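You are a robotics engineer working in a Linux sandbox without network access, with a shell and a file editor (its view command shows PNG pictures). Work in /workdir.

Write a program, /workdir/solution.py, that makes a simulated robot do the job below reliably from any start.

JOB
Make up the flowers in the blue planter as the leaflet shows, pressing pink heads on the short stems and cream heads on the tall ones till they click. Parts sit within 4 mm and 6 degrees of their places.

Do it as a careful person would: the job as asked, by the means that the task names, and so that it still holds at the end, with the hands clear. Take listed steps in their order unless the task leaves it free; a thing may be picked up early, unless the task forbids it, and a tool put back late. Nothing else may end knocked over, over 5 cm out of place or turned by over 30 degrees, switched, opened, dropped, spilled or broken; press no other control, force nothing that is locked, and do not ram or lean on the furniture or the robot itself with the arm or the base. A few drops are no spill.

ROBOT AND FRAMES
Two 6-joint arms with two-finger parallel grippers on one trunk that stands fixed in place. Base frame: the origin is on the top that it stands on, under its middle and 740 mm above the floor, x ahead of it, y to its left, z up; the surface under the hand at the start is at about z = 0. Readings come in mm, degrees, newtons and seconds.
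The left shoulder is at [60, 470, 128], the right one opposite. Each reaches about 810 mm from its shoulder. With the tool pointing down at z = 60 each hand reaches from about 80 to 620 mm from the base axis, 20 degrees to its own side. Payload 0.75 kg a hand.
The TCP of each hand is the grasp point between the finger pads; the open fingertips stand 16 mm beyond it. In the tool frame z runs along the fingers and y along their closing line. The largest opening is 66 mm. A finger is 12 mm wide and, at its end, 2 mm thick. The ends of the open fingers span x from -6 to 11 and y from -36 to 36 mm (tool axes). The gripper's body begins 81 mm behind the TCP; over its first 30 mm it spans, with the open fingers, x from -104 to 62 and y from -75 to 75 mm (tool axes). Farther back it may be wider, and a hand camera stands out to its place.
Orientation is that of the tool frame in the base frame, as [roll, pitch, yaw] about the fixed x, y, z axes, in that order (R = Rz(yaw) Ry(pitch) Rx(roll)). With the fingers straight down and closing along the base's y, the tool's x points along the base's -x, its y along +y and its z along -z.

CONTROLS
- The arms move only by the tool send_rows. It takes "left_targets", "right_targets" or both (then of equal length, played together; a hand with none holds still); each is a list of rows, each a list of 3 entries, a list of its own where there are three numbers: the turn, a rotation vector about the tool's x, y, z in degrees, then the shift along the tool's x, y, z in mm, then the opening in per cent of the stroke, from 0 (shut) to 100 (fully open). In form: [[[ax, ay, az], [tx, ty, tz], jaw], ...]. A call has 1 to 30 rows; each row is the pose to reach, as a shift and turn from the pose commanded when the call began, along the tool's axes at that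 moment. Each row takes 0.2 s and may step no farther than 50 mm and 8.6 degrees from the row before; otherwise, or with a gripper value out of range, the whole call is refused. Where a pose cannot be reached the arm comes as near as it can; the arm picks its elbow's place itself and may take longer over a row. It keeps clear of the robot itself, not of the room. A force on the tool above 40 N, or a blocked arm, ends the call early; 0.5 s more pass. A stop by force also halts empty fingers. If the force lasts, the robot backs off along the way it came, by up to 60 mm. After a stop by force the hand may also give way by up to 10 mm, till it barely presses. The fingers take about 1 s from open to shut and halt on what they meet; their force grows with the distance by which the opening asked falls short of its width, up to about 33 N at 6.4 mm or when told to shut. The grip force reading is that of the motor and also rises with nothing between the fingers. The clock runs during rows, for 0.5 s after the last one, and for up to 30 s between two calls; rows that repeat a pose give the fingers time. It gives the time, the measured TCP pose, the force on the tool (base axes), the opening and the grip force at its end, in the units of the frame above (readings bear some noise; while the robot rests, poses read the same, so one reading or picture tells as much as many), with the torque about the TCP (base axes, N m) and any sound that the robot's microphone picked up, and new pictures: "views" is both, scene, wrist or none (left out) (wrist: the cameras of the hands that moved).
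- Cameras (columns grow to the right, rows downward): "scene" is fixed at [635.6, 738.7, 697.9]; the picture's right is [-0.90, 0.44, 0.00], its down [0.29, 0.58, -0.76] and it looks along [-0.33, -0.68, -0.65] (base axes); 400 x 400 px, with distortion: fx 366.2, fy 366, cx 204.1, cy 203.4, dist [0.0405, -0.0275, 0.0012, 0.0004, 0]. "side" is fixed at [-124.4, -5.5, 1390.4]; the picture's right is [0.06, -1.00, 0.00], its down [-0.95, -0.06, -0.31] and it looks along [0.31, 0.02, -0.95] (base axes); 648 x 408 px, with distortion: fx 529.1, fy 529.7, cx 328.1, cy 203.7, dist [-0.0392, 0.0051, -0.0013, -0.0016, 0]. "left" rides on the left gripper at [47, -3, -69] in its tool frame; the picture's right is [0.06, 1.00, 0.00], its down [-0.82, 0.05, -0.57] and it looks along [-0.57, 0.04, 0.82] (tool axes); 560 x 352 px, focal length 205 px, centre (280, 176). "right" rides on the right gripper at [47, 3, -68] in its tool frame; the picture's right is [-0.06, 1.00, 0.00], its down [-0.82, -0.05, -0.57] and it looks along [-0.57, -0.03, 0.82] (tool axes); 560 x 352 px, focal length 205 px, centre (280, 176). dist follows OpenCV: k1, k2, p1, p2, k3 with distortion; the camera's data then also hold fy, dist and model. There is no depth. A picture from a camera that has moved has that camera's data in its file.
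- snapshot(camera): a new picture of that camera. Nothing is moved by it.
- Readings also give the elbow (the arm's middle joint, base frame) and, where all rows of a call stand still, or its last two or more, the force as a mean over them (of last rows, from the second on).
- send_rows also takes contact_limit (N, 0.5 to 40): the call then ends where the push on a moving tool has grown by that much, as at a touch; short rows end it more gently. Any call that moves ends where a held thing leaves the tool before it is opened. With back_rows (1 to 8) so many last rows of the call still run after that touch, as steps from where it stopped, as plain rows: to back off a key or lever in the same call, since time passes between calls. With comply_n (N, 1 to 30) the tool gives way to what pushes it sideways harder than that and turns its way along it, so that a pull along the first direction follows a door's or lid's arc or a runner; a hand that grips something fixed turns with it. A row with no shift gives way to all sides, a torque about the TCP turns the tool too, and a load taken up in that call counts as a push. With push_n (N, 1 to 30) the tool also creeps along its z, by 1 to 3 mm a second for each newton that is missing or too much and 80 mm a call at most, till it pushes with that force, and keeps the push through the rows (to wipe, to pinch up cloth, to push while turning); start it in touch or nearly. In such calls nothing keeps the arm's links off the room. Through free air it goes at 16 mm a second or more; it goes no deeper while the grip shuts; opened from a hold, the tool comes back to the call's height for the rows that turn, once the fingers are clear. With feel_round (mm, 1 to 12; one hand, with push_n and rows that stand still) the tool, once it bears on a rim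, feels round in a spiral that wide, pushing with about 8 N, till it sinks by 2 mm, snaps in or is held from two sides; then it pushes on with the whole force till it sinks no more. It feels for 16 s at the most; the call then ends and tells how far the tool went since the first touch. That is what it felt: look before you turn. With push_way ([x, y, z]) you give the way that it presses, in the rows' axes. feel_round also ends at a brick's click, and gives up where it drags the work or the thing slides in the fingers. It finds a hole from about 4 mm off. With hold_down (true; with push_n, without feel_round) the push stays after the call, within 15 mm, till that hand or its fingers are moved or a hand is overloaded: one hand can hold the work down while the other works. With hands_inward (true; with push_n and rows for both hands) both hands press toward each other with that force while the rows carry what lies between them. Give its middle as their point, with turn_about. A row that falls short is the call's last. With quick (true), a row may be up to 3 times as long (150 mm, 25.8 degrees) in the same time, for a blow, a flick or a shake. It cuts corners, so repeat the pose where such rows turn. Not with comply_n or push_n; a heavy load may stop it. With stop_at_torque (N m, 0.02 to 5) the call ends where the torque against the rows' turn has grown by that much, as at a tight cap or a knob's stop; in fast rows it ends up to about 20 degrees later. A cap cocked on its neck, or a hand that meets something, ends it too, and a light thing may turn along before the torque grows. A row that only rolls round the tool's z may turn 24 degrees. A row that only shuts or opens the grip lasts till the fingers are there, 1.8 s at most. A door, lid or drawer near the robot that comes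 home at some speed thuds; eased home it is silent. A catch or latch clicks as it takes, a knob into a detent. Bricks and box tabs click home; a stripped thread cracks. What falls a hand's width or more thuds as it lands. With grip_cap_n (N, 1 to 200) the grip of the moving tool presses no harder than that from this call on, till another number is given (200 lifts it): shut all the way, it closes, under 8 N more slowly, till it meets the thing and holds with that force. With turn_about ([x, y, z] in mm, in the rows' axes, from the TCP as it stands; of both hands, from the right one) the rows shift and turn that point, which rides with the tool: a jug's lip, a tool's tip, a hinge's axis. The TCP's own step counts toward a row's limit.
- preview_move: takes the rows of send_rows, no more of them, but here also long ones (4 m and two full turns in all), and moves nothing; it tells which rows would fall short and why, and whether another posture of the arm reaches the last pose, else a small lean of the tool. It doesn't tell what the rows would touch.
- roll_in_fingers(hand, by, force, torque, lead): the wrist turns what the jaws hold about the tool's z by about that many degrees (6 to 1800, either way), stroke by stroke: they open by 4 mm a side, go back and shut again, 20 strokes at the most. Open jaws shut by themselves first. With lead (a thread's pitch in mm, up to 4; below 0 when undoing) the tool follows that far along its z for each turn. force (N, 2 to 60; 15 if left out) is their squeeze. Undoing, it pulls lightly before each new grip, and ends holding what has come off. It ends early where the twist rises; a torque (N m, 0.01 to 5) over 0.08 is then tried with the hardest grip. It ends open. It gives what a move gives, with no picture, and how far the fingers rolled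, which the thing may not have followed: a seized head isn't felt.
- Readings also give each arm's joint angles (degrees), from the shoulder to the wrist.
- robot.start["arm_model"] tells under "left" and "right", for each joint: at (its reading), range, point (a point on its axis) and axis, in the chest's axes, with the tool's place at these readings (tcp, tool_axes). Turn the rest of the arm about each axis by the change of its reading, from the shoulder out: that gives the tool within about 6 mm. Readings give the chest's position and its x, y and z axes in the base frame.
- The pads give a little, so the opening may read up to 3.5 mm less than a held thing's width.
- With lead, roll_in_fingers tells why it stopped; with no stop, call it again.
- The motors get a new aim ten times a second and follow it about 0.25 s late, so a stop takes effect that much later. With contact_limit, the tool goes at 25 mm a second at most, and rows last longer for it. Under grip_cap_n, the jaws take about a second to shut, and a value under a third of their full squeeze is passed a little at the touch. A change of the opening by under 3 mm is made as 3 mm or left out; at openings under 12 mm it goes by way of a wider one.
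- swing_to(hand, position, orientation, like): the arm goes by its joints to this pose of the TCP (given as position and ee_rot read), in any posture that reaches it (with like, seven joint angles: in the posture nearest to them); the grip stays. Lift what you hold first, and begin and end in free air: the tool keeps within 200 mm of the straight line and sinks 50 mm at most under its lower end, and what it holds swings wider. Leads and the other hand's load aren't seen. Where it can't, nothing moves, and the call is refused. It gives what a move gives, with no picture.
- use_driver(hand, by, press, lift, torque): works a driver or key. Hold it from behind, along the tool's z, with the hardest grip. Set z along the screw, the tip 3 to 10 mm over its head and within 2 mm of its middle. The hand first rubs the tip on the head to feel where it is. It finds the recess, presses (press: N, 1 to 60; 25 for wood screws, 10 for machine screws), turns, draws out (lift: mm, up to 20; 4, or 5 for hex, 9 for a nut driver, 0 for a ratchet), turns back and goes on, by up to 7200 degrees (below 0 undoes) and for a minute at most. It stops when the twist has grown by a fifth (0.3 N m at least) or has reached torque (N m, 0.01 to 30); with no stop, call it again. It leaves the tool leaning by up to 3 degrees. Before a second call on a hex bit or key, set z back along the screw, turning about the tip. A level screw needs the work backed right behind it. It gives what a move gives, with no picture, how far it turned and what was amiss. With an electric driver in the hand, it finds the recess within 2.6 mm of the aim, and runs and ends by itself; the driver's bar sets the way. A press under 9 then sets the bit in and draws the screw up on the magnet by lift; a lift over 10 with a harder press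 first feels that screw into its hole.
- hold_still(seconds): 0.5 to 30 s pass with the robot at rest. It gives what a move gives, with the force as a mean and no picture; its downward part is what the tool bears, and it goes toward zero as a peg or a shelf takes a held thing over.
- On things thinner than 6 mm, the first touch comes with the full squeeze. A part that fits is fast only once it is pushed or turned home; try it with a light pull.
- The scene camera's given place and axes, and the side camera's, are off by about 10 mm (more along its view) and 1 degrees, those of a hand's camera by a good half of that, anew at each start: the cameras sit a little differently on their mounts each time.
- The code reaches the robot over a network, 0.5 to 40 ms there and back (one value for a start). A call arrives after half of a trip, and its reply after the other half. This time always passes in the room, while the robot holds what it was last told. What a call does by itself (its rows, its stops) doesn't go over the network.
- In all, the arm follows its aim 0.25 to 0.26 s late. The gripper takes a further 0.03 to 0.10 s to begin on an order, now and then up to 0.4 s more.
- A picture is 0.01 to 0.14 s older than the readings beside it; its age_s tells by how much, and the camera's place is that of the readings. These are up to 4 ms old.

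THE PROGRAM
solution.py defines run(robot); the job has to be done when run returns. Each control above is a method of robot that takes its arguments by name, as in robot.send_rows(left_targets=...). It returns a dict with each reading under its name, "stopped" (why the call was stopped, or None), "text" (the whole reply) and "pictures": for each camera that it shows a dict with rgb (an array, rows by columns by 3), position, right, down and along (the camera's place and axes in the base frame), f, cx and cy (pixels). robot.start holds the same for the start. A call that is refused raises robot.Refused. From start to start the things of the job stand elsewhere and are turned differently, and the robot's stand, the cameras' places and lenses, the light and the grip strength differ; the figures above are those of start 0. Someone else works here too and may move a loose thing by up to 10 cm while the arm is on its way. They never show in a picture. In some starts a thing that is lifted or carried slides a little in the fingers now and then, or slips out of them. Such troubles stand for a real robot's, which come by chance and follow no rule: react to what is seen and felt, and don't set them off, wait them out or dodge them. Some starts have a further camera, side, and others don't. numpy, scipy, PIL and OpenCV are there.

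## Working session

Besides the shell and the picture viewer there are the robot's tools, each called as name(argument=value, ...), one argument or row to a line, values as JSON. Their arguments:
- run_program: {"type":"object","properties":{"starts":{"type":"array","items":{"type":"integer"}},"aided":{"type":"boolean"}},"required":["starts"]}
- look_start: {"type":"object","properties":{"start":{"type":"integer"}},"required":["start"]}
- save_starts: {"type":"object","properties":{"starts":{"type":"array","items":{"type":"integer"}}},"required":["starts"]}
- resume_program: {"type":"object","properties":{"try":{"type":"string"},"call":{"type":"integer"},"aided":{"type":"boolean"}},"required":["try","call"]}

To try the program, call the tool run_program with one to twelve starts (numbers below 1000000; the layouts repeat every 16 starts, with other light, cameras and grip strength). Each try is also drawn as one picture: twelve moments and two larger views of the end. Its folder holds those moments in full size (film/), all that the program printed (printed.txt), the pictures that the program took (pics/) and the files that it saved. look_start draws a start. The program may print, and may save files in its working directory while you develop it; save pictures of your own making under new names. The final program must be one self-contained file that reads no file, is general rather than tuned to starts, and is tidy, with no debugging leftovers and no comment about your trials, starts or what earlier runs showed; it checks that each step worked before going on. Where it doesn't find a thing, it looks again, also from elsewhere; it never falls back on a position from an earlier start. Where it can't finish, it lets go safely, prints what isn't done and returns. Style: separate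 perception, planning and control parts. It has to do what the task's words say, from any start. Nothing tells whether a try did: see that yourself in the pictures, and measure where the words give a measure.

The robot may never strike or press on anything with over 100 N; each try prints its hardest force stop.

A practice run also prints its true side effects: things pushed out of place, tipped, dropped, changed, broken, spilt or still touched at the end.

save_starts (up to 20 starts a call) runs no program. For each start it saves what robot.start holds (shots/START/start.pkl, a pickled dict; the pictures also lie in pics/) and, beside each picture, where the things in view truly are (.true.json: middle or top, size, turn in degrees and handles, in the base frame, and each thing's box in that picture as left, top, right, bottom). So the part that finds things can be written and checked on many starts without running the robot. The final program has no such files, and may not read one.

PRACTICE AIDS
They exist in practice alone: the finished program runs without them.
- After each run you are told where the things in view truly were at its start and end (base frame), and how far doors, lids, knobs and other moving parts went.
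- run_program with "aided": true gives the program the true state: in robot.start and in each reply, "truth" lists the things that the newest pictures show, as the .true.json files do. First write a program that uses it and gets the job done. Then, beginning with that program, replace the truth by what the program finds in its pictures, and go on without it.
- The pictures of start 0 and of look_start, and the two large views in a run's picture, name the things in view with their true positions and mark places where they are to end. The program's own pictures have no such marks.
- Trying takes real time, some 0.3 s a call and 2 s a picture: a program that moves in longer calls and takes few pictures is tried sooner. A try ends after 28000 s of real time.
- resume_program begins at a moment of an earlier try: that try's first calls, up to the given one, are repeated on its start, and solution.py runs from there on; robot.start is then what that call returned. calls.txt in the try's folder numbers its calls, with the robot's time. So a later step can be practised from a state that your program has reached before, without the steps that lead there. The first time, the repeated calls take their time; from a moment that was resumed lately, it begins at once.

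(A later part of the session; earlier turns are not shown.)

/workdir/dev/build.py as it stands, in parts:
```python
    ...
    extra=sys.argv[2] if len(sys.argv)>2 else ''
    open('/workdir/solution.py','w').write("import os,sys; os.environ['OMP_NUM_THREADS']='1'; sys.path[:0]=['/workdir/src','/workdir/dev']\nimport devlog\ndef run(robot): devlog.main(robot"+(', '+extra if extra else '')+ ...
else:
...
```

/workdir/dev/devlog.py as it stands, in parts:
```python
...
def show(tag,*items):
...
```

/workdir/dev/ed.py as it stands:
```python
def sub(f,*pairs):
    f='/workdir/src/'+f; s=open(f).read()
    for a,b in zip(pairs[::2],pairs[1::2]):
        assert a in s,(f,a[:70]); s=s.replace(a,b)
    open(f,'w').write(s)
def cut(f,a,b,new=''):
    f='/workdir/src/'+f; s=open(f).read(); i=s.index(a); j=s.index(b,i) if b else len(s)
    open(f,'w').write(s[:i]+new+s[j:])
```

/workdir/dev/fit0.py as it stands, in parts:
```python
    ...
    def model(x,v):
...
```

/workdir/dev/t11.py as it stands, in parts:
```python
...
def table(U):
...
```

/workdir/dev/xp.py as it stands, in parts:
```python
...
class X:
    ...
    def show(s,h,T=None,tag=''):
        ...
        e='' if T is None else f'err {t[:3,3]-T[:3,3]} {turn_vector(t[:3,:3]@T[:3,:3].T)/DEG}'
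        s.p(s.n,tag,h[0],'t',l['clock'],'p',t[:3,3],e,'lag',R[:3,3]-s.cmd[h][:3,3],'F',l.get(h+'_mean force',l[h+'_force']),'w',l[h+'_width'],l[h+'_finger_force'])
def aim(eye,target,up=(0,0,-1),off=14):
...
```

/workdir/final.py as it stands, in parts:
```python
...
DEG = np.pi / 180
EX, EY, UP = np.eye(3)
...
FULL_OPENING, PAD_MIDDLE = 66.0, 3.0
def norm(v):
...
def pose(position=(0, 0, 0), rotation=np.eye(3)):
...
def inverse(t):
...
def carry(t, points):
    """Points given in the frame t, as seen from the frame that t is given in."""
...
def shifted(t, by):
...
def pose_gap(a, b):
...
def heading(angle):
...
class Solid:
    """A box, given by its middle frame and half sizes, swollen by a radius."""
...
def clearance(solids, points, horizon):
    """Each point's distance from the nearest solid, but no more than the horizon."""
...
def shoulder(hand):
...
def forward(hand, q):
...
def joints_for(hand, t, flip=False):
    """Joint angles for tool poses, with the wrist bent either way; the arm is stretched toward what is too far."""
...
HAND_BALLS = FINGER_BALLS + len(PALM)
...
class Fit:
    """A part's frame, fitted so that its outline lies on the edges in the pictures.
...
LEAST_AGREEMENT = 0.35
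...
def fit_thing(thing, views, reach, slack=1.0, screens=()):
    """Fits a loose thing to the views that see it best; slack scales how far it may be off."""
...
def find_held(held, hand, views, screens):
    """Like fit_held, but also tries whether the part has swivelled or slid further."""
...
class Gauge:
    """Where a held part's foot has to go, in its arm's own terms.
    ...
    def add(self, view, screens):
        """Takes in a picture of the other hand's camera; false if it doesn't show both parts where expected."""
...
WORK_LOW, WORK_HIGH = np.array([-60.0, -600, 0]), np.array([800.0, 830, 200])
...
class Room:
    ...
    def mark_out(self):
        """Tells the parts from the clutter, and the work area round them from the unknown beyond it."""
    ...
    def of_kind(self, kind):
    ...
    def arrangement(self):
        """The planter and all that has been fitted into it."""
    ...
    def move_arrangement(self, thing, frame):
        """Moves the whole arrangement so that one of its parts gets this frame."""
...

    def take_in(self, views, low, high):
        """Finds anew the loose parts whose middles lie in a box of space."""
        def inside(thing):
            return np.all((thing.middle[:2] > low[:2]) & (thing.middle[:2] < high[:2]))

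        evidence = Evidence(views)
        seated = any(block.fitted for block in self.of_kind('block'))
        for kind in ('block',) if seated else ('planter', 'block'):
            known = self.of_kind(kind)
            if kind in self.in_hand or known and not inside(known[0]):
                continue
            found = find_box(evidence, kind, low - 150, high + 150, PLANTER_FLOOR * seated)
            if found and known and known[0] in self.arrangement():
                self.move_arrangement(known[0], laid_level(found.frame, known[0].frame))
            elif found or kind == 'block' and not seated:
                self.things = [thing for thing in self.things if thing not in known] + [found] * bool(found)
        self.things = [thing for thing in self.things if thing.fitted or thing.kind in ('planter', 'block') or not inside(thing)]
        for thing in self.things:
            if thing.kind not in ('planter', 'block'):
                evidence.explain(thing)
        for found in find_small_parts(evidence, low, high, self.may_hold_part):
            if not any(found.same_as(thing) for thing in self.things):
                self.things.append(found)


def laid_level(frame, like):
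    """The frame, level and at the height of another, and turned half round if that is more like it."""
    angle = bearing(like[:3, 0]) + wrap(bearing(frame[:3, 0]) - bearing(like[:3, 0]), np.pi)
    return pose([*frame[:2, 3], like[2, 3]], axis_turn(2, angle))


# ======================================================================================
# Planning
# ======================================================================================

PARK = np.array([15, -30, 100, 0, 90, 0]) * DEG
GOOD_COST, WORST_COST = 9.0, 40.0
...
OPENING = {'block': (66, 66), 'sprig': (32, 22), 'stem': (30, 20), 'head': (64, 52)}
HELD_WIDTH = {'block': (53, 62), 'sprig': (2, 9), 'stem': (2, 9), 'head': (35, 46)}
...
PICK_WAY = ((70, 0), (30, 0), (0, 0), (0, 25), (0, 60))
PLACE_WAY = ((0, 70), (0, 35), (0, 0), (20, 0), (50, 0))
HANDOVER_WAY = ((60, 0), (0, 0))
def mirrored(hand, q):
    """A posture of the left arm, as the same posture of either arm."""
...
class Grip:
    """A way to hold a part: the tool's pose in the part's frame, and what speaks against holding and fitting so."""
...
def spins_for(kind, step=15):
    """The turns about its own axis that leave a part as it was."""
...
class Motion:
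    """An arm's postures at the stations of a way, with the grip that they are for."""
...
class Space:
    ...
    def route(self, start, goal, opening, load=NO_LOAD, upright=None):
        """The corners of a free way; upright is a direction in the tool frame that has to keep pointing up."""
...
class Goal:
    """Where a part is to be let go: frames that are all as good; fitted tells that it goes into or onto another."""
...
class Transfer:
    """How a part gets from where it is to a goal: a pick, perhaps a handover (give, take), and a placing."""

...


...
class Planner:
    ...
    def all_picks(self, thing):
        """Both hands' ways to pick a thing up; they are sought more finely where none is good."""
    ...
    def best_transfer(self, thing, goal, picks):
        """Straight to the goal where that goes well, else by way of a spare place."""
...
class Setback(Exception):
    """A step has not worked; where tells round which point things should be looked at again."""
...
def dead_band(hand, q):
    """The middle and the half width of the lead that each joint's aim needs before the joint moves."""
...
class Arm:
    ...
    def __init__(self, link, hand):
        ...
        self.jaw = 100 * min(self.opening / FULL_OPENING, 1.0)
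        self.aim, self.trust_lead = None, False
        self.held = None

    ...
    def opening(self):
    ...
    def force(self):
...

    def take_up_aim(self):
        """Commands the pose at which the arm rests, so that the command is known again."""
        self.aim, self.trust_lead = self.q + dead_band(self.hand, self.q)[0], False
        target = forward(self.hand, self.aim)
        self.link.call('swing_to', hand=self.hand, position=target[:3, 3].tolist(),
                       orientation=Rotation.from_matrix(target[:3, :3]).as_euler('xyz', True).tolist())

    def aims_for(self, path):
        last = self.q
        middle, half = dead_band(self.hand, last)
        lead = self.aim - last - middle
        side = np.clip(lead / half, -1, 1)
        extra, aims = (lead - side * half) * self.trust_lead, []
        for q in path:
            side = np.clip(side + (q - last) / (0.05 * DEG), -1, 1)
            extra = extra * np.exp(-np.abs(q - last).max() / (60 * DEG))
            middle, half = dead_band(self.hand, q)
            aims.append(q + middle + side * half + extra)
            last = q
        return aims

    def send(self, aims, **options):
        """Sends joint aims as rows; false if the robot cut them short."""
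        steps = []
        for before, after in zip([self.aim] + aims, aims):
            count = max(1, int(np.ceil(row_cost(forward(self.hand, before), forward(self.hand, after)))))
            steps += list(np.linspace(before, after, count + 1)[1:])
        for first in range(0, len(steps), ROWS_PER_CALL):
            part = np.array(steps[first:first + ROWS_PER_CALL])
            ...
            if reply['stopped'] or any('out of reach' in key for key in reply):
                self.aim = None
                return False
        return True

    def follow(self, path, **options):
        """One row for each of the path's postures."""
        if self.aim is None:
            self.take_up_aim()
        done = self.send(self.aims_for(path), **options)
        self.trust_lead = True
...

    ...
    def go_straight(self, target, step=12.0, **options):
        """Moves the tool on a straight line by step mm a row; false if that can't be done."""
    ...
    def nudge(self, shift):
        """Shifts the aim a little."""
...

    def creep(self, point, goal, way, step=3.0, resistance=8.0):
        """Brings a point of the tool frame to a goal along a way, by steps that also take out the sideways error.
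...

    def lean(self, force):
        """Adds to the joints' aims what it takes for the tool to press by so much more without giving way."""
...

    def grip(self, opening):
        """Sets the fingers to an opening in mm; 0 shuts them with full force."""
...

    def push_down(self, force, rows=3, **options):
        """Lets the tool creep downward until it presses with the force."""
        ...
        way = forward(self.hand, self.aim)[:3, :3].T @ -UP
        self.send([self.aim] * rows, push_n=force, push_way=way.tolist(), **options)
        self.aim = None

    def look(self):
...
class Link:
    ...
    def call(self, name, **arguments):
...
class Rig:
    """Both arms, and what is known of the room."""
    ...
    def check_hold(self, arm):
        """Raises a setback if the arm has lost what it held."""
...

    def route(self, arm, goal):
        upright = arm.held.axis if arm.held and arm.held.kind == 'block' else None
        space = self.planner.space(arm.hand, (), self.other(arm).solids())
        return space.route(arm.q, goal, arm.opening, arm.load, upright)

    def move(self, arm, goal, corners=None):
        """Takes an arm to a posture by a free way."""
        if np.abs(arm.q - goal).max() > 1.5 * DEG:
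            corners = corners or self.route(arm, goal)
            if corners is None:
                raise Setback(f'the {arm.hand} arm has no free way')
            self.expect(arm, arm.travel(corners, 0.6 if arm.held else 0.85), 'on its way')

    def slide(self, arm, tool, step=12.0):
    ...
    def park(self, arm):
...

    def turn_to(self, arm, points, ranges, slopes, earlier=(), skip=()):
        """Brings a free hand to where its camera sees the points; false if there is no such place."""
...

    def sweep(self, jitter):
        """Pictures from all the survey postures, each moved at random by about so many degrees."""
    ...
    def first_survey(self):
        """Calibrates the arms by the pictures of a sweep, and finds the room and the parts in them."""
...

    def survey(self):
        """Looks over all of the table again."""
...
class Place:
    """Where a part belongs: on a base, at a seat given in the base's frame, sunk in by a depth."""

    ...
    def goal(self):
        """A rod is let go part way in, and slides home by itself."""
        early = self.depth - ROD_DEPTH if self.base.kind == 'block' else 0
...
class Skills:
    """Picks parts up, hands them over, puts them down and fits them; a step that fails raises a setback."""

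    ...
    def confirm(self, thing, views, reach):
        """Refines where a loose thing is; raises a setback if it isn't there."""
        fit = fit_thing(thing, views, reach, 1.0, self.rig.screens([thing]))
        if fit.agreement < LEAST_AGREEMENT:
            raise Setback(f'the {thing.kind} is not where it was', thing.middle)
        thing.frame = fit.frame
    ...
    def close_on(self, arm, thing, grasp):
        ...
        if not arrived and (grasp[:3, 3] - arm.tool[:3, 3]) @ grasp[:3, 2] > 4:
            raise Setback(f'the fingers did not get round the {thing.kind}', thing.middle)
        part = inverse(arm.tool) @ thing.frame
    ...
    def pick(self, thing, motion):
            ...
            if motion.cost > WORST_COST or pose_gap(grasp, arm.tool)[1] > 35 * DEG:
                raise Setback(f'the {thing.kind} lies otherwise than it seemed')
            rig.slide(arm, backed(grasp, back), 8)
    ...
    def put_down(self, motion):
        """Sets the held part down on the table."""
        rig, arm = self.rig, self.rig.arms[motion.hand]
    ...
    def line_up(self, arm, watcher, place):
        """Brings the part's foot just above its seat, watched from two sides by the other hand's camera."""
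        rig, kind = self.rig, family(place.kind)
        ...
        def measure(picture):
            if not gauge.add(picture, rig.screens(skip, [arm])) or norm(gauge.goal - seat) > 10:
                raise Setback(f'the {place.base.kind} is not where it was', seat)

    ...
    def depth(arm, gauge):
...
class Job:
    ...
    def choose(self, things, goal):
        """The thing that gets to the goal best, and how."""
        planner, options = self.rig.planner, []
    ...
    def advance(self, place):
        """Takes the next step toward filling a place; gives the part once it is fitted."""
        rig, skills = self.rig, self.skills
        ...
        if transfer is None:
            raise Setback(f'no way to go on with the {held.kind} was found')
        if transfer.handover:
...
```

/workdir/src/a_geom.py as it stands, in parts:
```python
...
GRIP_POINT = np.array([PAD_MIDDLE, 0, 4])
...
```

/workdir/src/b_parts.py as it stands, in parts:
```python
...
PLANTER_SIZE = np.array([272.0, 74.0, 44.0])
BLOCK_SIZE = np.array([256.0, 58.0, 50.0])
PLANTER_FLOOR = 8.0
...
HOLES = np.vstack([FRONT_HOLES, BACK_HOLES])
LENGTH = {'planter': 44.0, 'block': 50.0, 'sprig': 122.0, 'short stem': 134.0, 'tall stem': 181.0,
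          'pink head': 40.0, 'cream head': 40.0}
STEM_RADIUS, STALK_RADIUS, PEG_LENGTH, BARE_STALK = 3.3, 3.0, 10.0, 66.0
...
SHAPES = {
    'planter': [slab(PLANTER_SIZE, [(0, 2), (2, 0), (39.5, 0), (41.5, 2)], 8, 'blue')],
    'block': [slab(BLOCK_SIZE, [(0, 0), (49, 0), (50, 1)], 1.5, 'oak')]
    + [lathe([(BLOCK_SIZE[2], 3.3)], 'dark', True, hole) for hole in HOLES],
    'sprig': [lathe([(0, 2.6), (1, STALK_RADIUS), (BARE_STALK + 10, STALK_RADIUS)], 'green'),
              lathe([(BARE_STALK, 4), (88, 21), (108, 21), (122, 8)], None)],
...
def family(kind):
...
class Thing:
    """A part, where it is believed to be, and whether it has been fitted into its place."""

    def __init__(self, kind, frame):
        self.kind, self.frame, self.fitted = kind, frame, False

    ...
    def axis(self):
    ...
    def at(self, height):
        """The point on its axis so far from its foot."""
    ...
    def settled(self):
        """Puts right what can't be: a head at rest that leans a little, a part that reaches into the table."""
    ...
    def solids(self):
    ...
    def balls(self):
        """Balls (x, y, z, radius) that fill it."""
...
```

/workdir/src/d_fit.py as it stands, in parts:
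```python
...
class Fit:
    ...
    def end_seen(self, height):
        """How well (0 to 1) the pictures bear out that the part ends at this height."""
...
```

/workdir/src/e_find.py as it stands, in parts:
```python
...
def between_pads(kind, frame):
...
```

```bash
cd /workdir/dev && cat > /tmp/e5.py <<'EOF'
import sys; sys.path.insert(0,'/workdir/dev')
from ed import *
sub('h_arm.py',
"""        self.aim, self.trust_lead = None, False
""","""        self.aim, self.aim_known, self.trust_lead = self.q, False, False
""")
cut('h_arm.py',"    def take_up_aim(self)","    def send(self",'''    def take_up_aim(self):
        """Where the command is not known, as after a stop, commands the pose at which the arm rests."""
        if not self.aim_known:
            aim = self.q + dead_band(self.hand, self.q)[0]
            target = forward(self.hand, aim)
            with contextlib.suppress(Setback):
                self.link.call('swing_to', hand=self.hand, position=target[:3, 3].tolist(),
                               orientation=Rotation.from_matrix(target[:3, :3]).as_euler('xyz', True).tolist())
                self.aim, self.aim_known, self.trust_lead = aim, True, False

    def lead(self):
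        """Where each joint's aim lies in its dead band (-1 to 1), and by how much beyond that band."""
        middle, half = dead_band(self.hand, self.q)
        lead = self.aim - self.q - middle
        side = np.clip(lead / half, -1, 1)
        return side, (lead - side * half) * self.trust_lead

    def aims_for(self, path):
        (side, extra), last, aims = self.lead(), self.q, []
        for q in path:
            side = np.clip(side + (q - last) / (0.05 * DEG), -1, 1)
            extra = extra * np.exp(-np.abs(q - last).max() / (60 * DEG))
            middle, half = dead_band(self.hand, q)
            aims.append(q + middle + side * half + extra)
            last = q
        return aims

''')
sub('h_arm.py',
"""                self.aim = None
                return False
""","""                self.aim, self.aim_known = self.q, False
                return False
""",
"""        if self.aim is None:
            self.take_up_aim()
""","""        self.take_up_aim()
""",
"""        self.send([self.aim] * rows, push_n=force, push_way=way.tolist(), **options)
        self.aim = None
""","""        self.send([self.aim] * 3, push_n=force, push_way=way.tolist(), **options)
        self.aim, self.aim_known = self.q, False
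""",
"def push_down(self, force, rows=3, **options)","def push_down(self, force, **options)")
cut('h_arm.py',"    def creep(self","    def lean(self",'''    def take_up_slack(self, way):
        """Leads the shoulder and the elbow most of the way through their dead bands, so as to go off along a way."""
        self.take_up_aim()
        q = self.q
        change = joints_for(self.hand, shifted(forward(self.hand, q), way), q[4] < 0) - q
        toward = np.sign(change) * (np.abs(change) > 0.02 * DEG) * [0, 1, 1, 0, 0, 0]
        slack = toward * np.maximum(0.6 - toward * self.lead()[0], 0) * dead_band(self.hand, q)[1]
        if np.abs(slack).max() > 0.15 * DEG:
            self.send([self.aim + slack])

    def creep(self, point, goal, way, step=3.0, resistance=8.0):
        """Brings a point of the tool frame to a goal along a way, by steps that also take out the sideways error.

        False if it is held up, that is, if it stays where it is while the push grows by more than the resistance.
        """
        self.take_up_slack(way)
        first = -self.force @ way
        most, reached = first + resistance + 4, (goal - carry(self.tool, point)) @ way
        for _ in range(40):
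            miss, push = goal - carry(self.tool, point), -self.force @ way
            ahead = miss @ way
            log('      creep', miss, self.force)  # dev
            if ahead < 0.5:
                return True
            if ahead < reached - 0.6 * step:
                most, reached = min(push, first + 10) + resistance, ahead
            if push > most or not self.nudge(0.6 * (miss - ahead * way) + min(ahead + 0.3, step) * way):
                break
        return False

''')
sub('h_arm.py',
"""    def grip(self, opening):""",'''    def relax(self):
        """Takes back the joints' lead, so that the tool presses on nothing."""
        self.take_up_aim()
        self.send([self.q + dead_band(self.hand, self.q)[0]] * 2)

    def grip(self, opening):''')

# ---- rig
cut('i_rig.py',"    def route(self, arm, goal)","    def move(self",'''    def route(self, arm, goal):
        """The corners of a free way to a posture, if need be through the parked one; None if there is none."""
        upright = arm.held.axis if arm.held and arm.held.kind == 'block' else None
        space = self.planner.space(arm.hand, (), self.other(arm).solids())
        way = functools.partial(space.route, opening=arm.opening, load=arm.load, upright=upright)
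        corners, parked = way(arm.q, goal), mirrored(arm.hand, PARK)
        if corners is None and not np.allclose(goal, parked):
            onward = way(parked, goal)
            out = onward and way(arm.q, parked)
            corners = out and out + onward
        return corners

''')
cut('i_rig.py',"    def turn_to(self","    def sweep(self",'''    def turn_to(self, arm, sight):
        """Brings a free hand to where its camera has this sight; false if there is no such place."""
        other = self.other(arm)
        screens = self.screens(sight.skip, [other]) + self.room.sheets
        for posture in self.planner.viewpoints(arm.hand, sight, screens, other.solids(), arm.q):
            corners = self.route(arm, posture)
            if corners:
                if arm.opening < FULL_OPENING - 4:
                    arm.grip(FULL_OPENING)
                self.move(arm, posture, corners)
                log('viewpoint', arm.hand, (carry(arm.tool, arm.model.mount[:3, 3]) - sight.points.mean(0)).round())  # dev
                return True
        return False

''')
cut('i_rig.py',"    def survey(self)",None,'''    def take_in(self, views, low, high):
        self.room.take_in(views, low, high, [arm.held.kind for arm in self.arms.values() if arm.held])
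        self.room.mark_out()

    def survey(self):
        """Looks over all of the table again."""
        for arm in self.arms.values():
            self.park(arm)
        self.take_in(self.sweep(3), WORK_LOW, WORK_HIGH)

    def views_of(self, sight, most):
        """Pictures from several sides, taken by the free hands, the nearer one first."""
        views, target, slopes = [], sight.points.mean(0), np.array(sight.slopes)
        for arm in self.arms.values():
            self.park(arm)
        for arm in sorted(self.arms.values(), key=lambda arm: norm(shoulder(arm.hand) - target)):
            for change in (0, -20, 15, -10)[:most // 2 + 1]:
                sight.slopes = slopes + change
                if not arm.held and len(views) < most and self.turn_to(arm, sight):
                    views.append(arm.look())
                    sight.used.append(views[-1].eye)
            self.park(arm)
        return views

    def look_around(self, point, radius=150.0):
        """Looks from several sides at what lies round a point; false if there are too few places to do so from."""
        centre, reach = np.r_[point[:2], 30], np.array([radius, radius, 1e3])
        points = centre + np.vstack([0 * UP, radius / 2 * heading(np.arange(4) * np.pi / 2)])
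        views = self.views_of(Sight(points, (270, 330, 400, 480), (60, 48, 72)), 6)
        if len(views) >= 3:
            self.take_in(views, np.maximum(centre - reach, WORK_LOW), np.minimum(centre + reach, WORK_HIGH))
        log('found', [(t.kind, t.middle.round(), t.axis.round(2)) for t in self.room.things if norm(t.middle - centre) < radius * 1.4 and not t.fitted])  # dev
        return len(views) >= 3
''')
EOF
python /tmp/e5.py
cat > /workdir/src/j_skills.py <<'EOF'
from i_rig import *
# ======================================================================================
# Control: handling the parts
# ======================================================================================

ROD_DEPTH = 25.0
# By family of parts: the ranges and slopes from which to watch one go in, and the spots to be seen round its seat.
WATCH = {'block': ((250, 300, 380, 480), (22, 32, 42), np.array([[x, 0, 5] for x in (-130, -60, 60, 130)])),
         'head': ((135, 165, 210, 280, 380), (10, 2, 20, 32), np.outer([-6, 0, 6, 14], UP)),
         **dict.fromkeys(('sprig', 'stem'), ((165, 200, 260, 340, 450), (33, 24, 45), np.outer([1, 12, 30, 55], UP)))}
# How well (mm) the seat has to be measured before a part is led in.
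AIM_WITHIN = {'block': 1.3, 'sprig': 1.2, 'stem': 1.2, 'head': 0.7}


def backed(tool, by):
    return shifted(tool, -by * tool[:3, 2])


def has_slipped(held, grip):
    """Whether a held part sits so differently from a planned grip that the plan no longer holds."""
    planned = inverse(grip.tool)
    slide = norm(carry(inverse(held.frame), GRIP_POINT)[2] - carry(grip.tool, GRIP_POINT)[2:])
    return slide > 6 or held.axis @ planned[:3, 2] < np.cos(10 * DEG)


class Place:
    """Where a part belongs: on a base, at a seat given in the base's frame, sunk in by a depth."""

    def __init__(self, kind, base, seat, depth, spins):
        self.kind, self.base, self.seat, self.depth, self.spins = kind, base, np.array(seat, float), depth, spins

    @property
    def frame(self):
        return self.base.frame @ pose(self.seat - self.depth * UP)

    def goal(self):
        """A rod is let go part way in, and slides home by itself."""
        early = self.depth - ROD_DEPTH if self.base.kind == 'block' else 0
        return Goal(shifted(self.frame, early * UP) @ self.spins, True)

    def holds(self, part):
        """Whether a part is believed to be in this place."""
        return part.kind == self.kind and part.axis[2] > 0.99 and norm(part.at(0) - self.frame[:3, 3]) < 6

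    def settle(self, part):
        """Takes it that a part is in this place."""
        part.frame = laid_level(self.frame, pose(self.frame[:3, 3], part.frame[:3, :3]))
        part.fitted = True
        return part


class Skills:
    """Picks parts up, hands them over, puts them down and fits them; a step that fails raises a setback."""

    def __init__(self, rig):
        self.rig = rig

    @property
    def room(self):
        return self.rig.room

    @contextlib.contextmanager
    def way_out(self, arm, opening, tool=None):
        """After a setback at close quarters, a hand that holds nothing opens and goes back to a pose."""
        tool = arm.tool if tool is None else tool
        try:
            yield
        except Setback:
            if not arm.held:
                arm.grip(opening)
                arm.go_straight(tool, 8)
            raise

    def confirm(self, thing, views, reach):
        """Refines where a loose thing is; raises a setback if it isn't there."""
        fit = fit_thing(thing, views, reach, 1.0, self.rig.screens([thing]))
        log('confirm', thing.kind, round(fit.agreement, 2), len(fit.hits), fit.moved[:3], fit.moved[3:] / DEG)  # dev
        show('confirm', *[(view, fit.frame, fit) for view in views])  # dev
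        if fit.agreement < LEAST_AGREEMENT:
            raise Setback(f'the {thing.kind} is not where it was', thing.middle)
        thing.frame = fit.frame
        thing.settled()

    @staticmethod
    def close_on(arm, thing, grasp, where=None):
        """Moves in the last bit and shuts the fingers."""
        arm.creep(np.zeros(3), grasp[:3, 3], grasp[:3, 2])
        if (grasp[:3, 3] - arm.tool[:3, 3]) @ grasp[:3, 2] > 4:
            raise Setback(f'the fingers did not get round the {thing.kind}', where)
        part = inverse(arm.tool) @ thing.frame
        arm.grip(0)
        least, most = HELD_WIDTH[family(thing.kind)]
        log('closed', arm.opening, arm.link.reply[arm.hand + '_finger_force'], between_pads(thing.kind, part)[:3, 3], between_pads(thing.kind, part)[:3, 2])  # dev
        if not least < arm.opening < most:
            raise Setback(f'the fingers did not shut on the {thing.kind}', where)
        arm.held = Thing(thing.kind, between_pads(thing.kind, part))

    def pick(self, thing, motion):
        rig, arm = self.rig, self.rig.arms[motion.hand]
        rig.park(rig.other(arm))
        rig.move(arm, motion.postures[0])
        views = [arm.look()]
        self.confirm(thing, views, 7)
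        arm.grip(motion.opening)
        with self.way_out(arm, motion.opening):
            for back in (30, 9):
                motion = rig.planner.adjusted_pick(thing, motion)
                grasp = arm.model.tool(motion.postures[AT_PART])
                if motion.cost > WORST_COST or pose_gap(grasp, arm.tool)[1] > 35 * DEG:
                    raise Setback(f'the {thing.kind} lies otherwise than it seemed')
                rig.slide(arm, backed(grasp, back), 8)
                views.append(arm.look())
                self.confirm(thing, views[-1:] if back < 20 else views, 3)
            self.close_on(arm, thing, grasp, thing.middle)
            self.room.things.remove(thing)
            lifted = arm.go_straight(shifted(arm.tool, PICK_WAY[-1][1] * UP), 8)
            rig.check_hold(arm)
            if not lifted:
                self.let_go(arm)
                raise Setback(f'the {thing.kind} could not be lifted', thing.middle)

    def let_go(self, arm):
        """Opens the fingers; gives the part as it was let go."""
        part, arm.held = Thing(arm.held.kind, arm.tool @ arm.held.frame), None
        arm.grip(OPENING[family(part.kind)][1])
        self.room.things.append(part)
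        return part

    @staticmethod
    def draw_back(arm):
        arm.go_straight(backed(arm.tool, PLACE_WAY[-1][0]), 8)

    def hand_over(self, give, take):
        rig = self.rig
        giver, taker = rig.arms[give.hand], rig.arms[take.hand]
        rig.park(taker)
        rig.move(giver, give.postures[-1])
        taker.grip(take.opening)
        rig.move(taker, take.postures[0])
        seen = Thing(giver.held.kind, giver.held.frame)
        with self.way_out(taker, take.opening):
            for back in (30, 9):
                view = taker.look()
                rig.check_hold(giver)
                fit = find_held(seen, giver.hand, view, rig.screens((), [giver]), False)
                if fit is None:
                    raise Setback(f'the {seen.kind} is not to be seen in the fingers')
                log('handover', round(fit.agreement, 2), len(fit.hits), fit.moved[:3], fit.moved[3:] / DEG)  # dev
                show('handover', (view, giver.tool @ fit.frame, fit))  # dev
                seen.frame, giver.held.frame = fit.frame, between_pads(seen.kind, fit.frame)
                if has_slipped(giver.held, give.grip):
                    raise Setback(f'the {seen.kind} has slipped in the fingers')
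                part = Thing(seen.kind, giver.tool @ fit.frame)
                grasps = part.frame @ spins_for(part.kind, 2) @ take.grip.tool
                grasp = min(grasps, key=lambda tool: pose_gap(tool, taker.tool)[1])
                rig.slide(taker, backed(grasp, back), 8)
            self.close_on(taker, part, grasp)
        giver.held = None
        giver.grip(give.opening)
        giver.go_straight(backed(giver.tool, HANDOVER_WAY[0][0]), 8)
        rig.check_hold(taker)
        rig.park(giver)

    def put_down(self, motion):
        """Sets the held part down on the table."""
        rig, arm = self.rig, self.rig.arms[motion.hand]
        rig.park(rig.other(arm))
        rig.move(arm, motion.postures[0])
        down = arm.model.tool(motion.postures[AT_PART])
        with self.way_out(arm, motion.opening):
            rig.slide(arm, shifted(down, 12 * UP), 8)
        arm.creep(np.zeros(3), down[:3, 3] - 2 * UP, -UP, 2.0, 4.0)
        self.let_go(arm).settled()
        self.draw_back(arm)

    def lower_and_release(self, arm):
        """Lets the held part down where the hand is, for want of a better way to be rid of it."""
        height = Thing(arm.held.kind, arm.tool @ arm.held.frame).corners[:, 2].min()
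        lowest = (arm.model.balls(arm.q, arm.opening)[0][:HAND_BALLS, 2] - 25).min()
        start = arm.tool
        arm.go_straight(shifted(start, -min(height, max(lowest, height - 25)) * UP), 5, contact_limit=15)
        self.let_go(arm)
        arm.go_straight(start, 8)

    def fit(self, place, motion):
        """Brings the held part to its place and fits it there; gives the part."""
        rig, arm = self.rig, self.rig.arms[motion.hand]
        watcher = rig.other(arm)
        rig.park(watcher)
        rig.move(arm, motion.postures[0])
        level, home = arm.tool[2, 3], True
        try:
            gauge = self.line_up(arm, watcher, place, motion.grip)
            if place.kind == 'block':
                self.seat_block(arm, place, gauge)
            elif 'head' in place.kind:
                home = self.press_head(arm, watcher, place, gauge)
            else:
                self.insert_rod(arm, gauge)
        except Setback:
            if arm.held:
                arm.go_straight(shifted(arm.tool, max(level - arm.tool[2, 3], 0) * UP), 6)
            else:
                arm.grip(motion.opening)
                self.draw_back(arm)
            raise
        part = place.settle(self.let_go(arm))
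        part.home = home
        self.draw_back(arm)
        return part

    def measure(self, arm, watcher, place, gauge):
        """Takes a picture into the gauge; gives what it failed to show ('part' or 'base'), else None."""
        view, screens = watcher.look(), self.rig.screens([place.base], [arm])
        self.rig.check_hold(arm)
        part = find_held(gauge.part, arm.hand, view, screens + gauge.base.solids(), True)
        held = Thing(place.kind, arm.tool @ (part or gauge.part).frame)
        base = find_base(gauge.base, place.seat, view, screens + held.solids())
        log('gauge', *[fit and (round(fit.agreement, 2), len(fit.hits), round(fit.end_seen(end), 2)) for fit, end in ((part, 0), (base, place.seat[2]))])  # dev
        show('gauge', (view, held.frame, part or Fit(SHAPES[place.kind], held.frame, [], [1] * 6)), (view, (base or gauge.base).frame, base or Fit(SHAPES[place.base.kind], held.frame, [], [1] * 6)))  # dev
        if not (part and base):
            return 'part' if base else 'base'
        gauge.add(view.eye, part, base)
        arm.held.frame = between_pads(place.kind, part.frame)
        return None

    def line_up(self, arm, watcher, place, grip):
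        """Brings the part's foot just above its seat, watched from two sides by the other hand's camera."""
        rig, gauge, unseen = self.rig, Gauge(arm.held, place.base, place.seat), []
        ranges, slopes, spots = WATCH[family(place.kind)]
        seat, spots = carry(place.base.frame, place.seat), carry(place.base.frame, place.seat + spots)
        green = [solid for thing in self.room.things if thing is not place.base
                 and family(thing.kind) in ('sprig', 'stem') for solid in thing.solids()]
        sight = Sight(spots, ranges, slopes, [place.base], green * (place.kind != 'block'))
        if place.kind == 'block':
            sight.used.append(carry(place.base.frame, 300 * EX))
        for _ in range(5):
            first = gauge.last is None
            sight.points = np.vstack([spots] + [carry(arm.tool, arm.held.at(5))] * first)
            if not rig.turn_to(watcher, sight):
                break
            eye, missing = carry(watcher.tool, watcher.model.mount[:3, 3]), self.measure(arm, watcher, place, gauge)
            if missing:
                unseen.append(missing)
                sight.useless.append(eye)
                if first and unseen.count('base') > 1:
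                    break
                continue
            sight.used = [eye] + sight.used * (not first)
            if has_slipped(arm.held, grip):
                raise Setback(f'the {place.kind} has slipped in the fingers')
            if first:
                rig.slide(arm, gauge.over_seat(arm.tool, 24), 8)
                rig.slide(arm, gauge.over_seat(arm.tool, 14), 5)
                if 'head' in place.kind:
                    self.measure(arm, watcher, place, gauge)
            elif gauge.spread < AIM_WITHIN[family(place.kind)]:
                break
        if gauge.last is None and 'base' in unseen:
            raise Setback(f'the {place.base.kind} is not where it was', seat)
        if gauge.spread > 2 * AIM_WITHIN[family(place.kind)]:
            raise Setback(f'the {place.kind} and its place cannot be seen well')
        drift = (carry(gauge.base.frame, place.seat) - seat) * [0.4, 0.4, 0]
        self.room.move_arrangement(place.base, shifted(place.base.frame, drift))
        rig.slide(arm, gauge.over_seat(arm.tool, 10), 4)
        return gauge

    def find_opening(self, arm, gauge, depth, resistance):
        """Lowers the foot so far into its seat; where it lands on the rim, feels round for the opening."""
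        arm.creep(gauge.foot, gauge.goal + 2.5 * UP, -UP, 2.5)
        if not arm.creep(gauge.foot, gauge.goal - depth * UP, -UP, 1.5, resistance) and gauge.depth(arm.tool) < depth - 2:
            log('feeling at', gauge.depth(arm.tool), gauge.goal - carry(arm.tool, gauge.foot))  # dev
            above = gauge.goal + (1.5 - gauge.depth(arm.tool)) * UP
            self.rig.slide(arm, shifted(arm.tool, above + 3 * UP - carry(arm.tool, gauge.foot)), 2)
            arm.creep(gauge.foot, above, -UP, 1.5, resistance)
            arm.push_down(5, feel_round=5)
        self.rig.check_hold(arm)

    def sink(self, arm, gauge, depth, least):
        """Lowers a part that has entered its seat straight down to a depth, of which it has to reach the least."""
        if gauge.depth(arm.tool) > 3.5:
            foot = carry(arm.tool, gauge.foot)
            arm.creep(gauge.foot, foot - (depth - gauge.depth(arm.tool)) * UP, -UP, 4.5, 8.0)
        log('depth', gauge.depth(arm.tool))  # dev
        self.rig.check_hold(arm)
        if gauge.depth(arm.tool) < least:
            raise Setback(f'the {arm.held.kind} did not go into its place')

    def seat_block(self, arm, place, gauge):
        self.find_opening(arm, gauge, 8, 6.0)
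        self.sink(arm, gauge, place.depth + 3, place.depth - 4)

    def insert_rod(self, arm, gauge):
        self.find_opening(arm, gauge, 5, 4.0)
        self.sink(arm, gauge, ROD_DEPTH, ROD_DEPTH - 6)

    def press(self, arm, gauge, least):
        """Presses the head ever harder; true at its click. Gives up if it is held up above the least depth."""
        link, free = self.rig.link, arm.force[2]
        clicks = link.clicks
        arm.creep(gauge.foot, gauge.goal - 2.5 * UP, -UP, 1.2, 4.0)
        for _ in range(18):
            log('      press', round(arm.force[2] - free, 1), round(gauge.depth(arm.tool), 1))  # dev
            if link.clicks > clicks or arm.force[2] - free > 9 and gauge.depth(arm.tool) < least:
                break
            if not arm.lean(-(4 if arm.force[2] < 34 else 14) * UP):
                break
        return link.clicks > clicks

    def press_head(self, arm, watcher, place, gauge):
        """Presses the head onto its stem; true if it clicked, false if it is on but did not."""
        arm.creep(gauge.foot, gauge.goal + 4.5 * UP, -UP, 2.0)
        self.measure(arm, watcher, place, gauge)
        clicked = self.press(arm, gauge, 1.6)
        if not clicked and gauge.depth(arm.tool) < 2:
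            arm.relax()
            self.rig.slide(arm, shifted(arm.tool, 14 * UP), 4)
            # Unless the stem's tip shows in its place again, the stem has come up with the head.
            if self.measure(arm, watcher, place, gauge) == 'base':
                clicked = self.press(arm, gauge, -np.inf)
        entered = clicked or gauge.depth(arm.tool) > 3
        arm.relax()
        if not entered:
            self.rig.check_hold(arm)
            raise Setback(f'the {place.kind} missed its stem')
        return clicked

    def check_fitted(self, part, watcher):
        """Looks whether a part sits in its place, from a second side if the first doesn't bear that out."""
        rig = self.rig
        screens = rig.screens([part], [rig.other(watcher)])
        view = watcher.look()
        verdicts = [shows_part(view, part, screens)]
        sight = Sight(np.array([part.at(min(60, LENGTH[part.kind] / 2 + 15))]), (200, 260, 340, 450), (30, 15, 45), [part])
        sight.useless.append(view.eye)
        if not verdicts[0] and rig.turn_to(watcher, sight):
            verdicts.append(shows_part(watcher.look(), part, screens))
        return any(verdicts) or False not in verdicts
EOF
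cat > /workdir/src/k_job.py <<'EOF'
from j_skills import *
# ======================================================================================
# The job, in the leaflet's order
# ======================================================================================

STEPS = [(kind, hole) for kind, holes in (
    ('block', [None]), ('sprig', [0, 2, 4, 6]), ('short stem', [1, 3, 5]), ('pink head', [1, 3, 5]),
    ('tall stem', [7, 8, 9, 10]), ('cream head', [7, 8, 9, 10])) for hole in holes]
MOST_SETBACKS = 10
SEARCH_SPOTS = np.array([[x, y, 0] for x in (230, 500) for y in (0, 270, -270, 540)], float)


class Missing(Setback):
    """A part that is needed is not known to be anywhere."""

    def __init__(self, kind):
        super().__init__(f'no loose {kind} is in sight')
        self.kind = kind


class Job:
    def __init__(self, robot):
        self.rig = Rig(robot)
        self.skills = Skills(self.rig)
        self.done, self.searches, self.block_frame = {}, 0, None

    def loose(self, kind):
        return [thing for thing in self.rig.room.of_kind(kind) if not thing.fitted]

    def place_of(self, kind, hole):
        """Where a part belongs; None if what it goes into or onto has not been fitted."""
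        if kind == 'block':
            if not self.loose('planter'):
                raise Missing('planter')
            planter = self.loose('planter')[0]
            for block in self.loose('block'):
                self.block_frame = block.frame
            if self.block_frame is not None:
                planter.frame = laid_level(planter.frame, pose(planter.frame[:3, 3], self.block_frame[:3, :3]))
            either_way = self.rig.planner.shunned or self.block_frame is None
            return Place(kind, planter, 42 * UP, 42 - PLANTER_FLOOR, spins_for(kind)[:2 if either_way else 1])
        if 'head' in kind:
            stem = self.done.get(('short stem' if kind == 'pink head' else 'tall stem', hole))
            return stem and Place(kind, stem, LENGTH[stem.kind] * UP, PEG_LENGTH, spins_for(kind))
        block = self.done.get(('block', None))
        return block and Place(kind, block, HOLES[hole] + BLOCK_SIZE[2] * UP, BLOCK_SIZE[2], spins_for(kind))

    def in_the_way(self, place):
        """Loose parts that lie in or on the planter, or on the block that is to go into it."""
        boxes = [Solid(box.frame @ pose(LENGTH[box.kind] * UP), [*size[:2] / 2, 14]) for box, size in
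                 [(place.base, PLANTER_SIZE - 6)] + [(block, BLOCK_SIZE - 6) for block in self.loose('block')]]
        boxes += [Solid(place.base.frame @ pose(25 * UP), BLOCK_SIZE / 2)]
        return [thing for thing in self.rig.room.things if thing.kind not in ('planter', 'block')
                and (clearance(boxes, thing.balls()[:, :3], 30) - thing.balls()[:, 3]).min() < 0]

    def choose(self, things, goal):
        """The thing that gets to the goal best, and how."""
        planner, options = self.rig.planner, []
        picks = {thing: planner.all_picks(thing) for thing in things}
        for plan in [planner.transfer] * bool(goal) + [planner.best_transfer]:
            options += [(thing, plan(thing, goal, picks[thing])) for thing in things if picks[thing]]
            options = [option for option in options if option[1]]
            if any(transfer.cost < GOOD_COST + 3 for _, transfer in options):
                break
        return min(options, key=lambda option: option[1].cost, default=(None, None))

    @contextlib.contextmanager
    def trying(self, *motions):
        """Has the motions shunned from now on if they end in a setback."""
        try:
            yield
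        except Setback:
            self.rig.planner.shun(*motions)
            raise

    def fetch(self, place):
        """Picks up a part for a place, or first one that is in the block's way."""
        blocking = self.in_the_way(place) if place.kind == 'block' else []
        things = blocking or self.loose(place.kind)
        if not things:
            raise Missing(place.kind)
        thing, transfer = self.choose(things, None if blocking else place.goal())
        if thing is None:
            thing = things[self.rig.chance.integers(len(things))]
            self.rig.planner.shun(Motion('left', None, 0, [PARK], 0))
            raise Setback(f'no way to take a {thing.kind} was found', thing.middle)
        log('PICK', thing.kind, thing.middle.round(), transfer.pick.hand, round(transfer.pick.cost, 1), round(transfer.cost, 1), 'handover' * bool(transfer.handover), 'relay' * (not transfer.goal.fitted))  # dev
        with self.trying(transfer.pick):
            self.skills.pick(thing, transfer.pick)

    def bring(self, arm, place):
        """Takes the held part a step toward a place, or to the table if it isn't for that; gives it once fitted."""
        held, skills = arm.held, self.skills
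        holding = Motion(arm.hand, Grip(held.kind, inverse(held.frame)), arm.opening, None, 0.0)
        goal = place.goal() if place and held.kind == place.kind else None
        transfer = self.rig.planner.best_transfer(held, goal, [holding])
        if transfer is None:
            raise Setback(f'no way to go on with the {held.kind} was found')
        log('HOLD', held.kind, arm.hand, round(transfer.cost, 1), 'handover' * bool(transfer.handover), 'relay' * (not transfer.goal.fitted))  # dev
        with self.trying(*transfer.handover or [transfer.place]):
            if transfer.handover:
                return skills.hand_over(*transfer.handover)
            if not transfer.goal.fitted:
                return skills.put_down(transfer.place)
            part = skills.fit(place, transfer.place)
        with contextlib.suppress(Setback):
            part.fitted = skills.check_fitted(part, self.rig.other(arm))
        if not part.fitted:
            self.rig.room.things.remove(part)
            raise Setback(f'the {part.kind} is not to be seen in its place', part.middle)
        return part

    def advance(self, place):
        """Takes the next step toward filling a place; gives the part once it is fitted."""
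        for thing in self.loose(place.kind):
            if place.holds(thing) and 'head' not in place.kind:
                return place.settle(thing)
        return self.bring(self.rig.holder, place) if self.rig.holder else self.fetch(place)

    def search(self, kind):
        """Looks for a part, first over all of the table, then from nearer by, spot by spot; false if in vain."""
        self.searches += 1
        if self.searches <= 4:
            self.rig.survey()
            for spot in SEARCH_SPOTS[:len(SEARCH_SPOTS) * (self.searches <= 2)]:
                if not self.loose(kind):
                    self.rig.look_around(spot)
        return bool(self.loose(kind))

    def recover(self, setback):
        """Looks again at where a setback happened; false if there is no use in going on."""
        rig = self.rig
        for arm in rig.arms.values():
            if not arm.held and arm.opening < 15:
                arm.grip(25)
        if isinstance(setback, Missing):
            return self.search(setback.kind)
        if setback.where is not None and not rig.look_around(setback.where):
            rig.survey()
        return True

    def fill(self, kind, hole):
        """Fits one part, trying again after setbacks; gives the part, or None if it has to give up."""
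        self.rig.planner.shunned.clear()
        setbacks, trouble = 0, None
        for _ in range(4 * MOST_SETBACKS):
            try:
                setback, trouble = trouble, None
                if setback and not self.recover(setback):
                    break
                place = self.place_of(kind, hole)
                part = place and self.advance(place)
                if part or not place:
                    return part
            except Setback as error:
                print(f'{kind}: {error}')
                log('SETBACK', error)  # dev
                setbacks, trouble = setbacks + 1, error
                if setbacks >= MOST_SETBACKS:
                    break
        return None

    def fill_all(self):
        for step in STEPS:
            if not self.done.get(step):
                log('STEP', *step, job=self)  # dev
                self.done[step] = self.fill(*step)

    def clear_hands(self):
        """Puts down what is still held, and parks both arms."""
        rig = self.rig
        for _ in range(4):
            if rig.holder:
                with contextlib.suppress(Setback):
                    self.bring(rig.holder, None)
        if rig.holder:
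            with contextlib.suppress(Setback):
                self.skills.lower_and_release(rig.holder)
        for arm in 2 * list(rig.arms.values()):
            with contextlib.suppress(Setback):
                rig.park(arm)

    def inspect(self):
        """Looks at the arrangement from several sides, and forgets the parts that are seen not to be in it."""
        rig, block = self.rig, self.done.get(('block', None))
        if not block:
            return
        points = carry(block.frame, [[x, 0, z] for x in (-105, 105) for z in (60, 190)])
        views = rig.views_of(Sight(points, (330, 400, 480), (35, 25, 45), rig.room.arrangement()), 3)
        lost = []
        for step, part in self.done.items():
            verdicts = [shows_part(view, part, rig.screens([part])) for view in views if part]
            if not any(verdicts) and verdicts.count(False) > 1:
                lost.append(step)
        log('INSPECT', lost)  # dev
        for step in lost:
            print(f'{step[0]}: it is no longer to be seen in its place')
            rig.room.things.remove(self.done.pop(step))
        if lost:
            rig.look_around(block.middle, 200)

    def report(self):
        """Prints what isn't done."""
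        faults = []
        for kind, hole in STEPS:
            part, name = self.done.get((kind, hole)), kind if hole is None else f'{kind} at hole {hole + 1}'
            if not part or not part.home:
                faults.append(f'{name} ({"pressed on, but no click was heard" if part else "not fitted"})')
        print('Not done: ' + ', '.join(faults) if faults else 'The arrangement is made up.')

    def run(self):
        try:
            if self.rig.planner is None:
                self.rig.first_survey()
            self.fill_all()
            self.clear_hands()
            log('STEP', 'inspect', job=self)  # dev
            self.inspect()
            self.fill_all()
        except Setback as setback:
            print(f'Giving up: {setback}')
        if self.rig.planner:
            self.clear_hands()
        self.report()


def run(robot):
    Job(robot).run()
EOF
python - <<'EOF'
import sys; sys.path.insert(0,'/workdir/dev')
from ed import *
sub('b_parts.py','''"""A part, where it is believed to be, and whether it has been fitted into its place."""''',
'''"""A part, where it is believed to be, whether it has been fitted, and if so, whether it went home."""''',
"self.kind, self.frame, self.fitted = kind, frame, False","self.kind, self.frame, self.fitted, self.home = kind, frame, False, True")
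EOF
python build.py check; python -m pyflakes ../final.py 2>&1 | head; awk 'length>120{print FILENAME": "FNR": "length}' ../final.py
```

```text
2643 lines; longest 123
python3.13: No module named pyflakes
../final.py: 2355: 122
../final.py: 2415: 123
```

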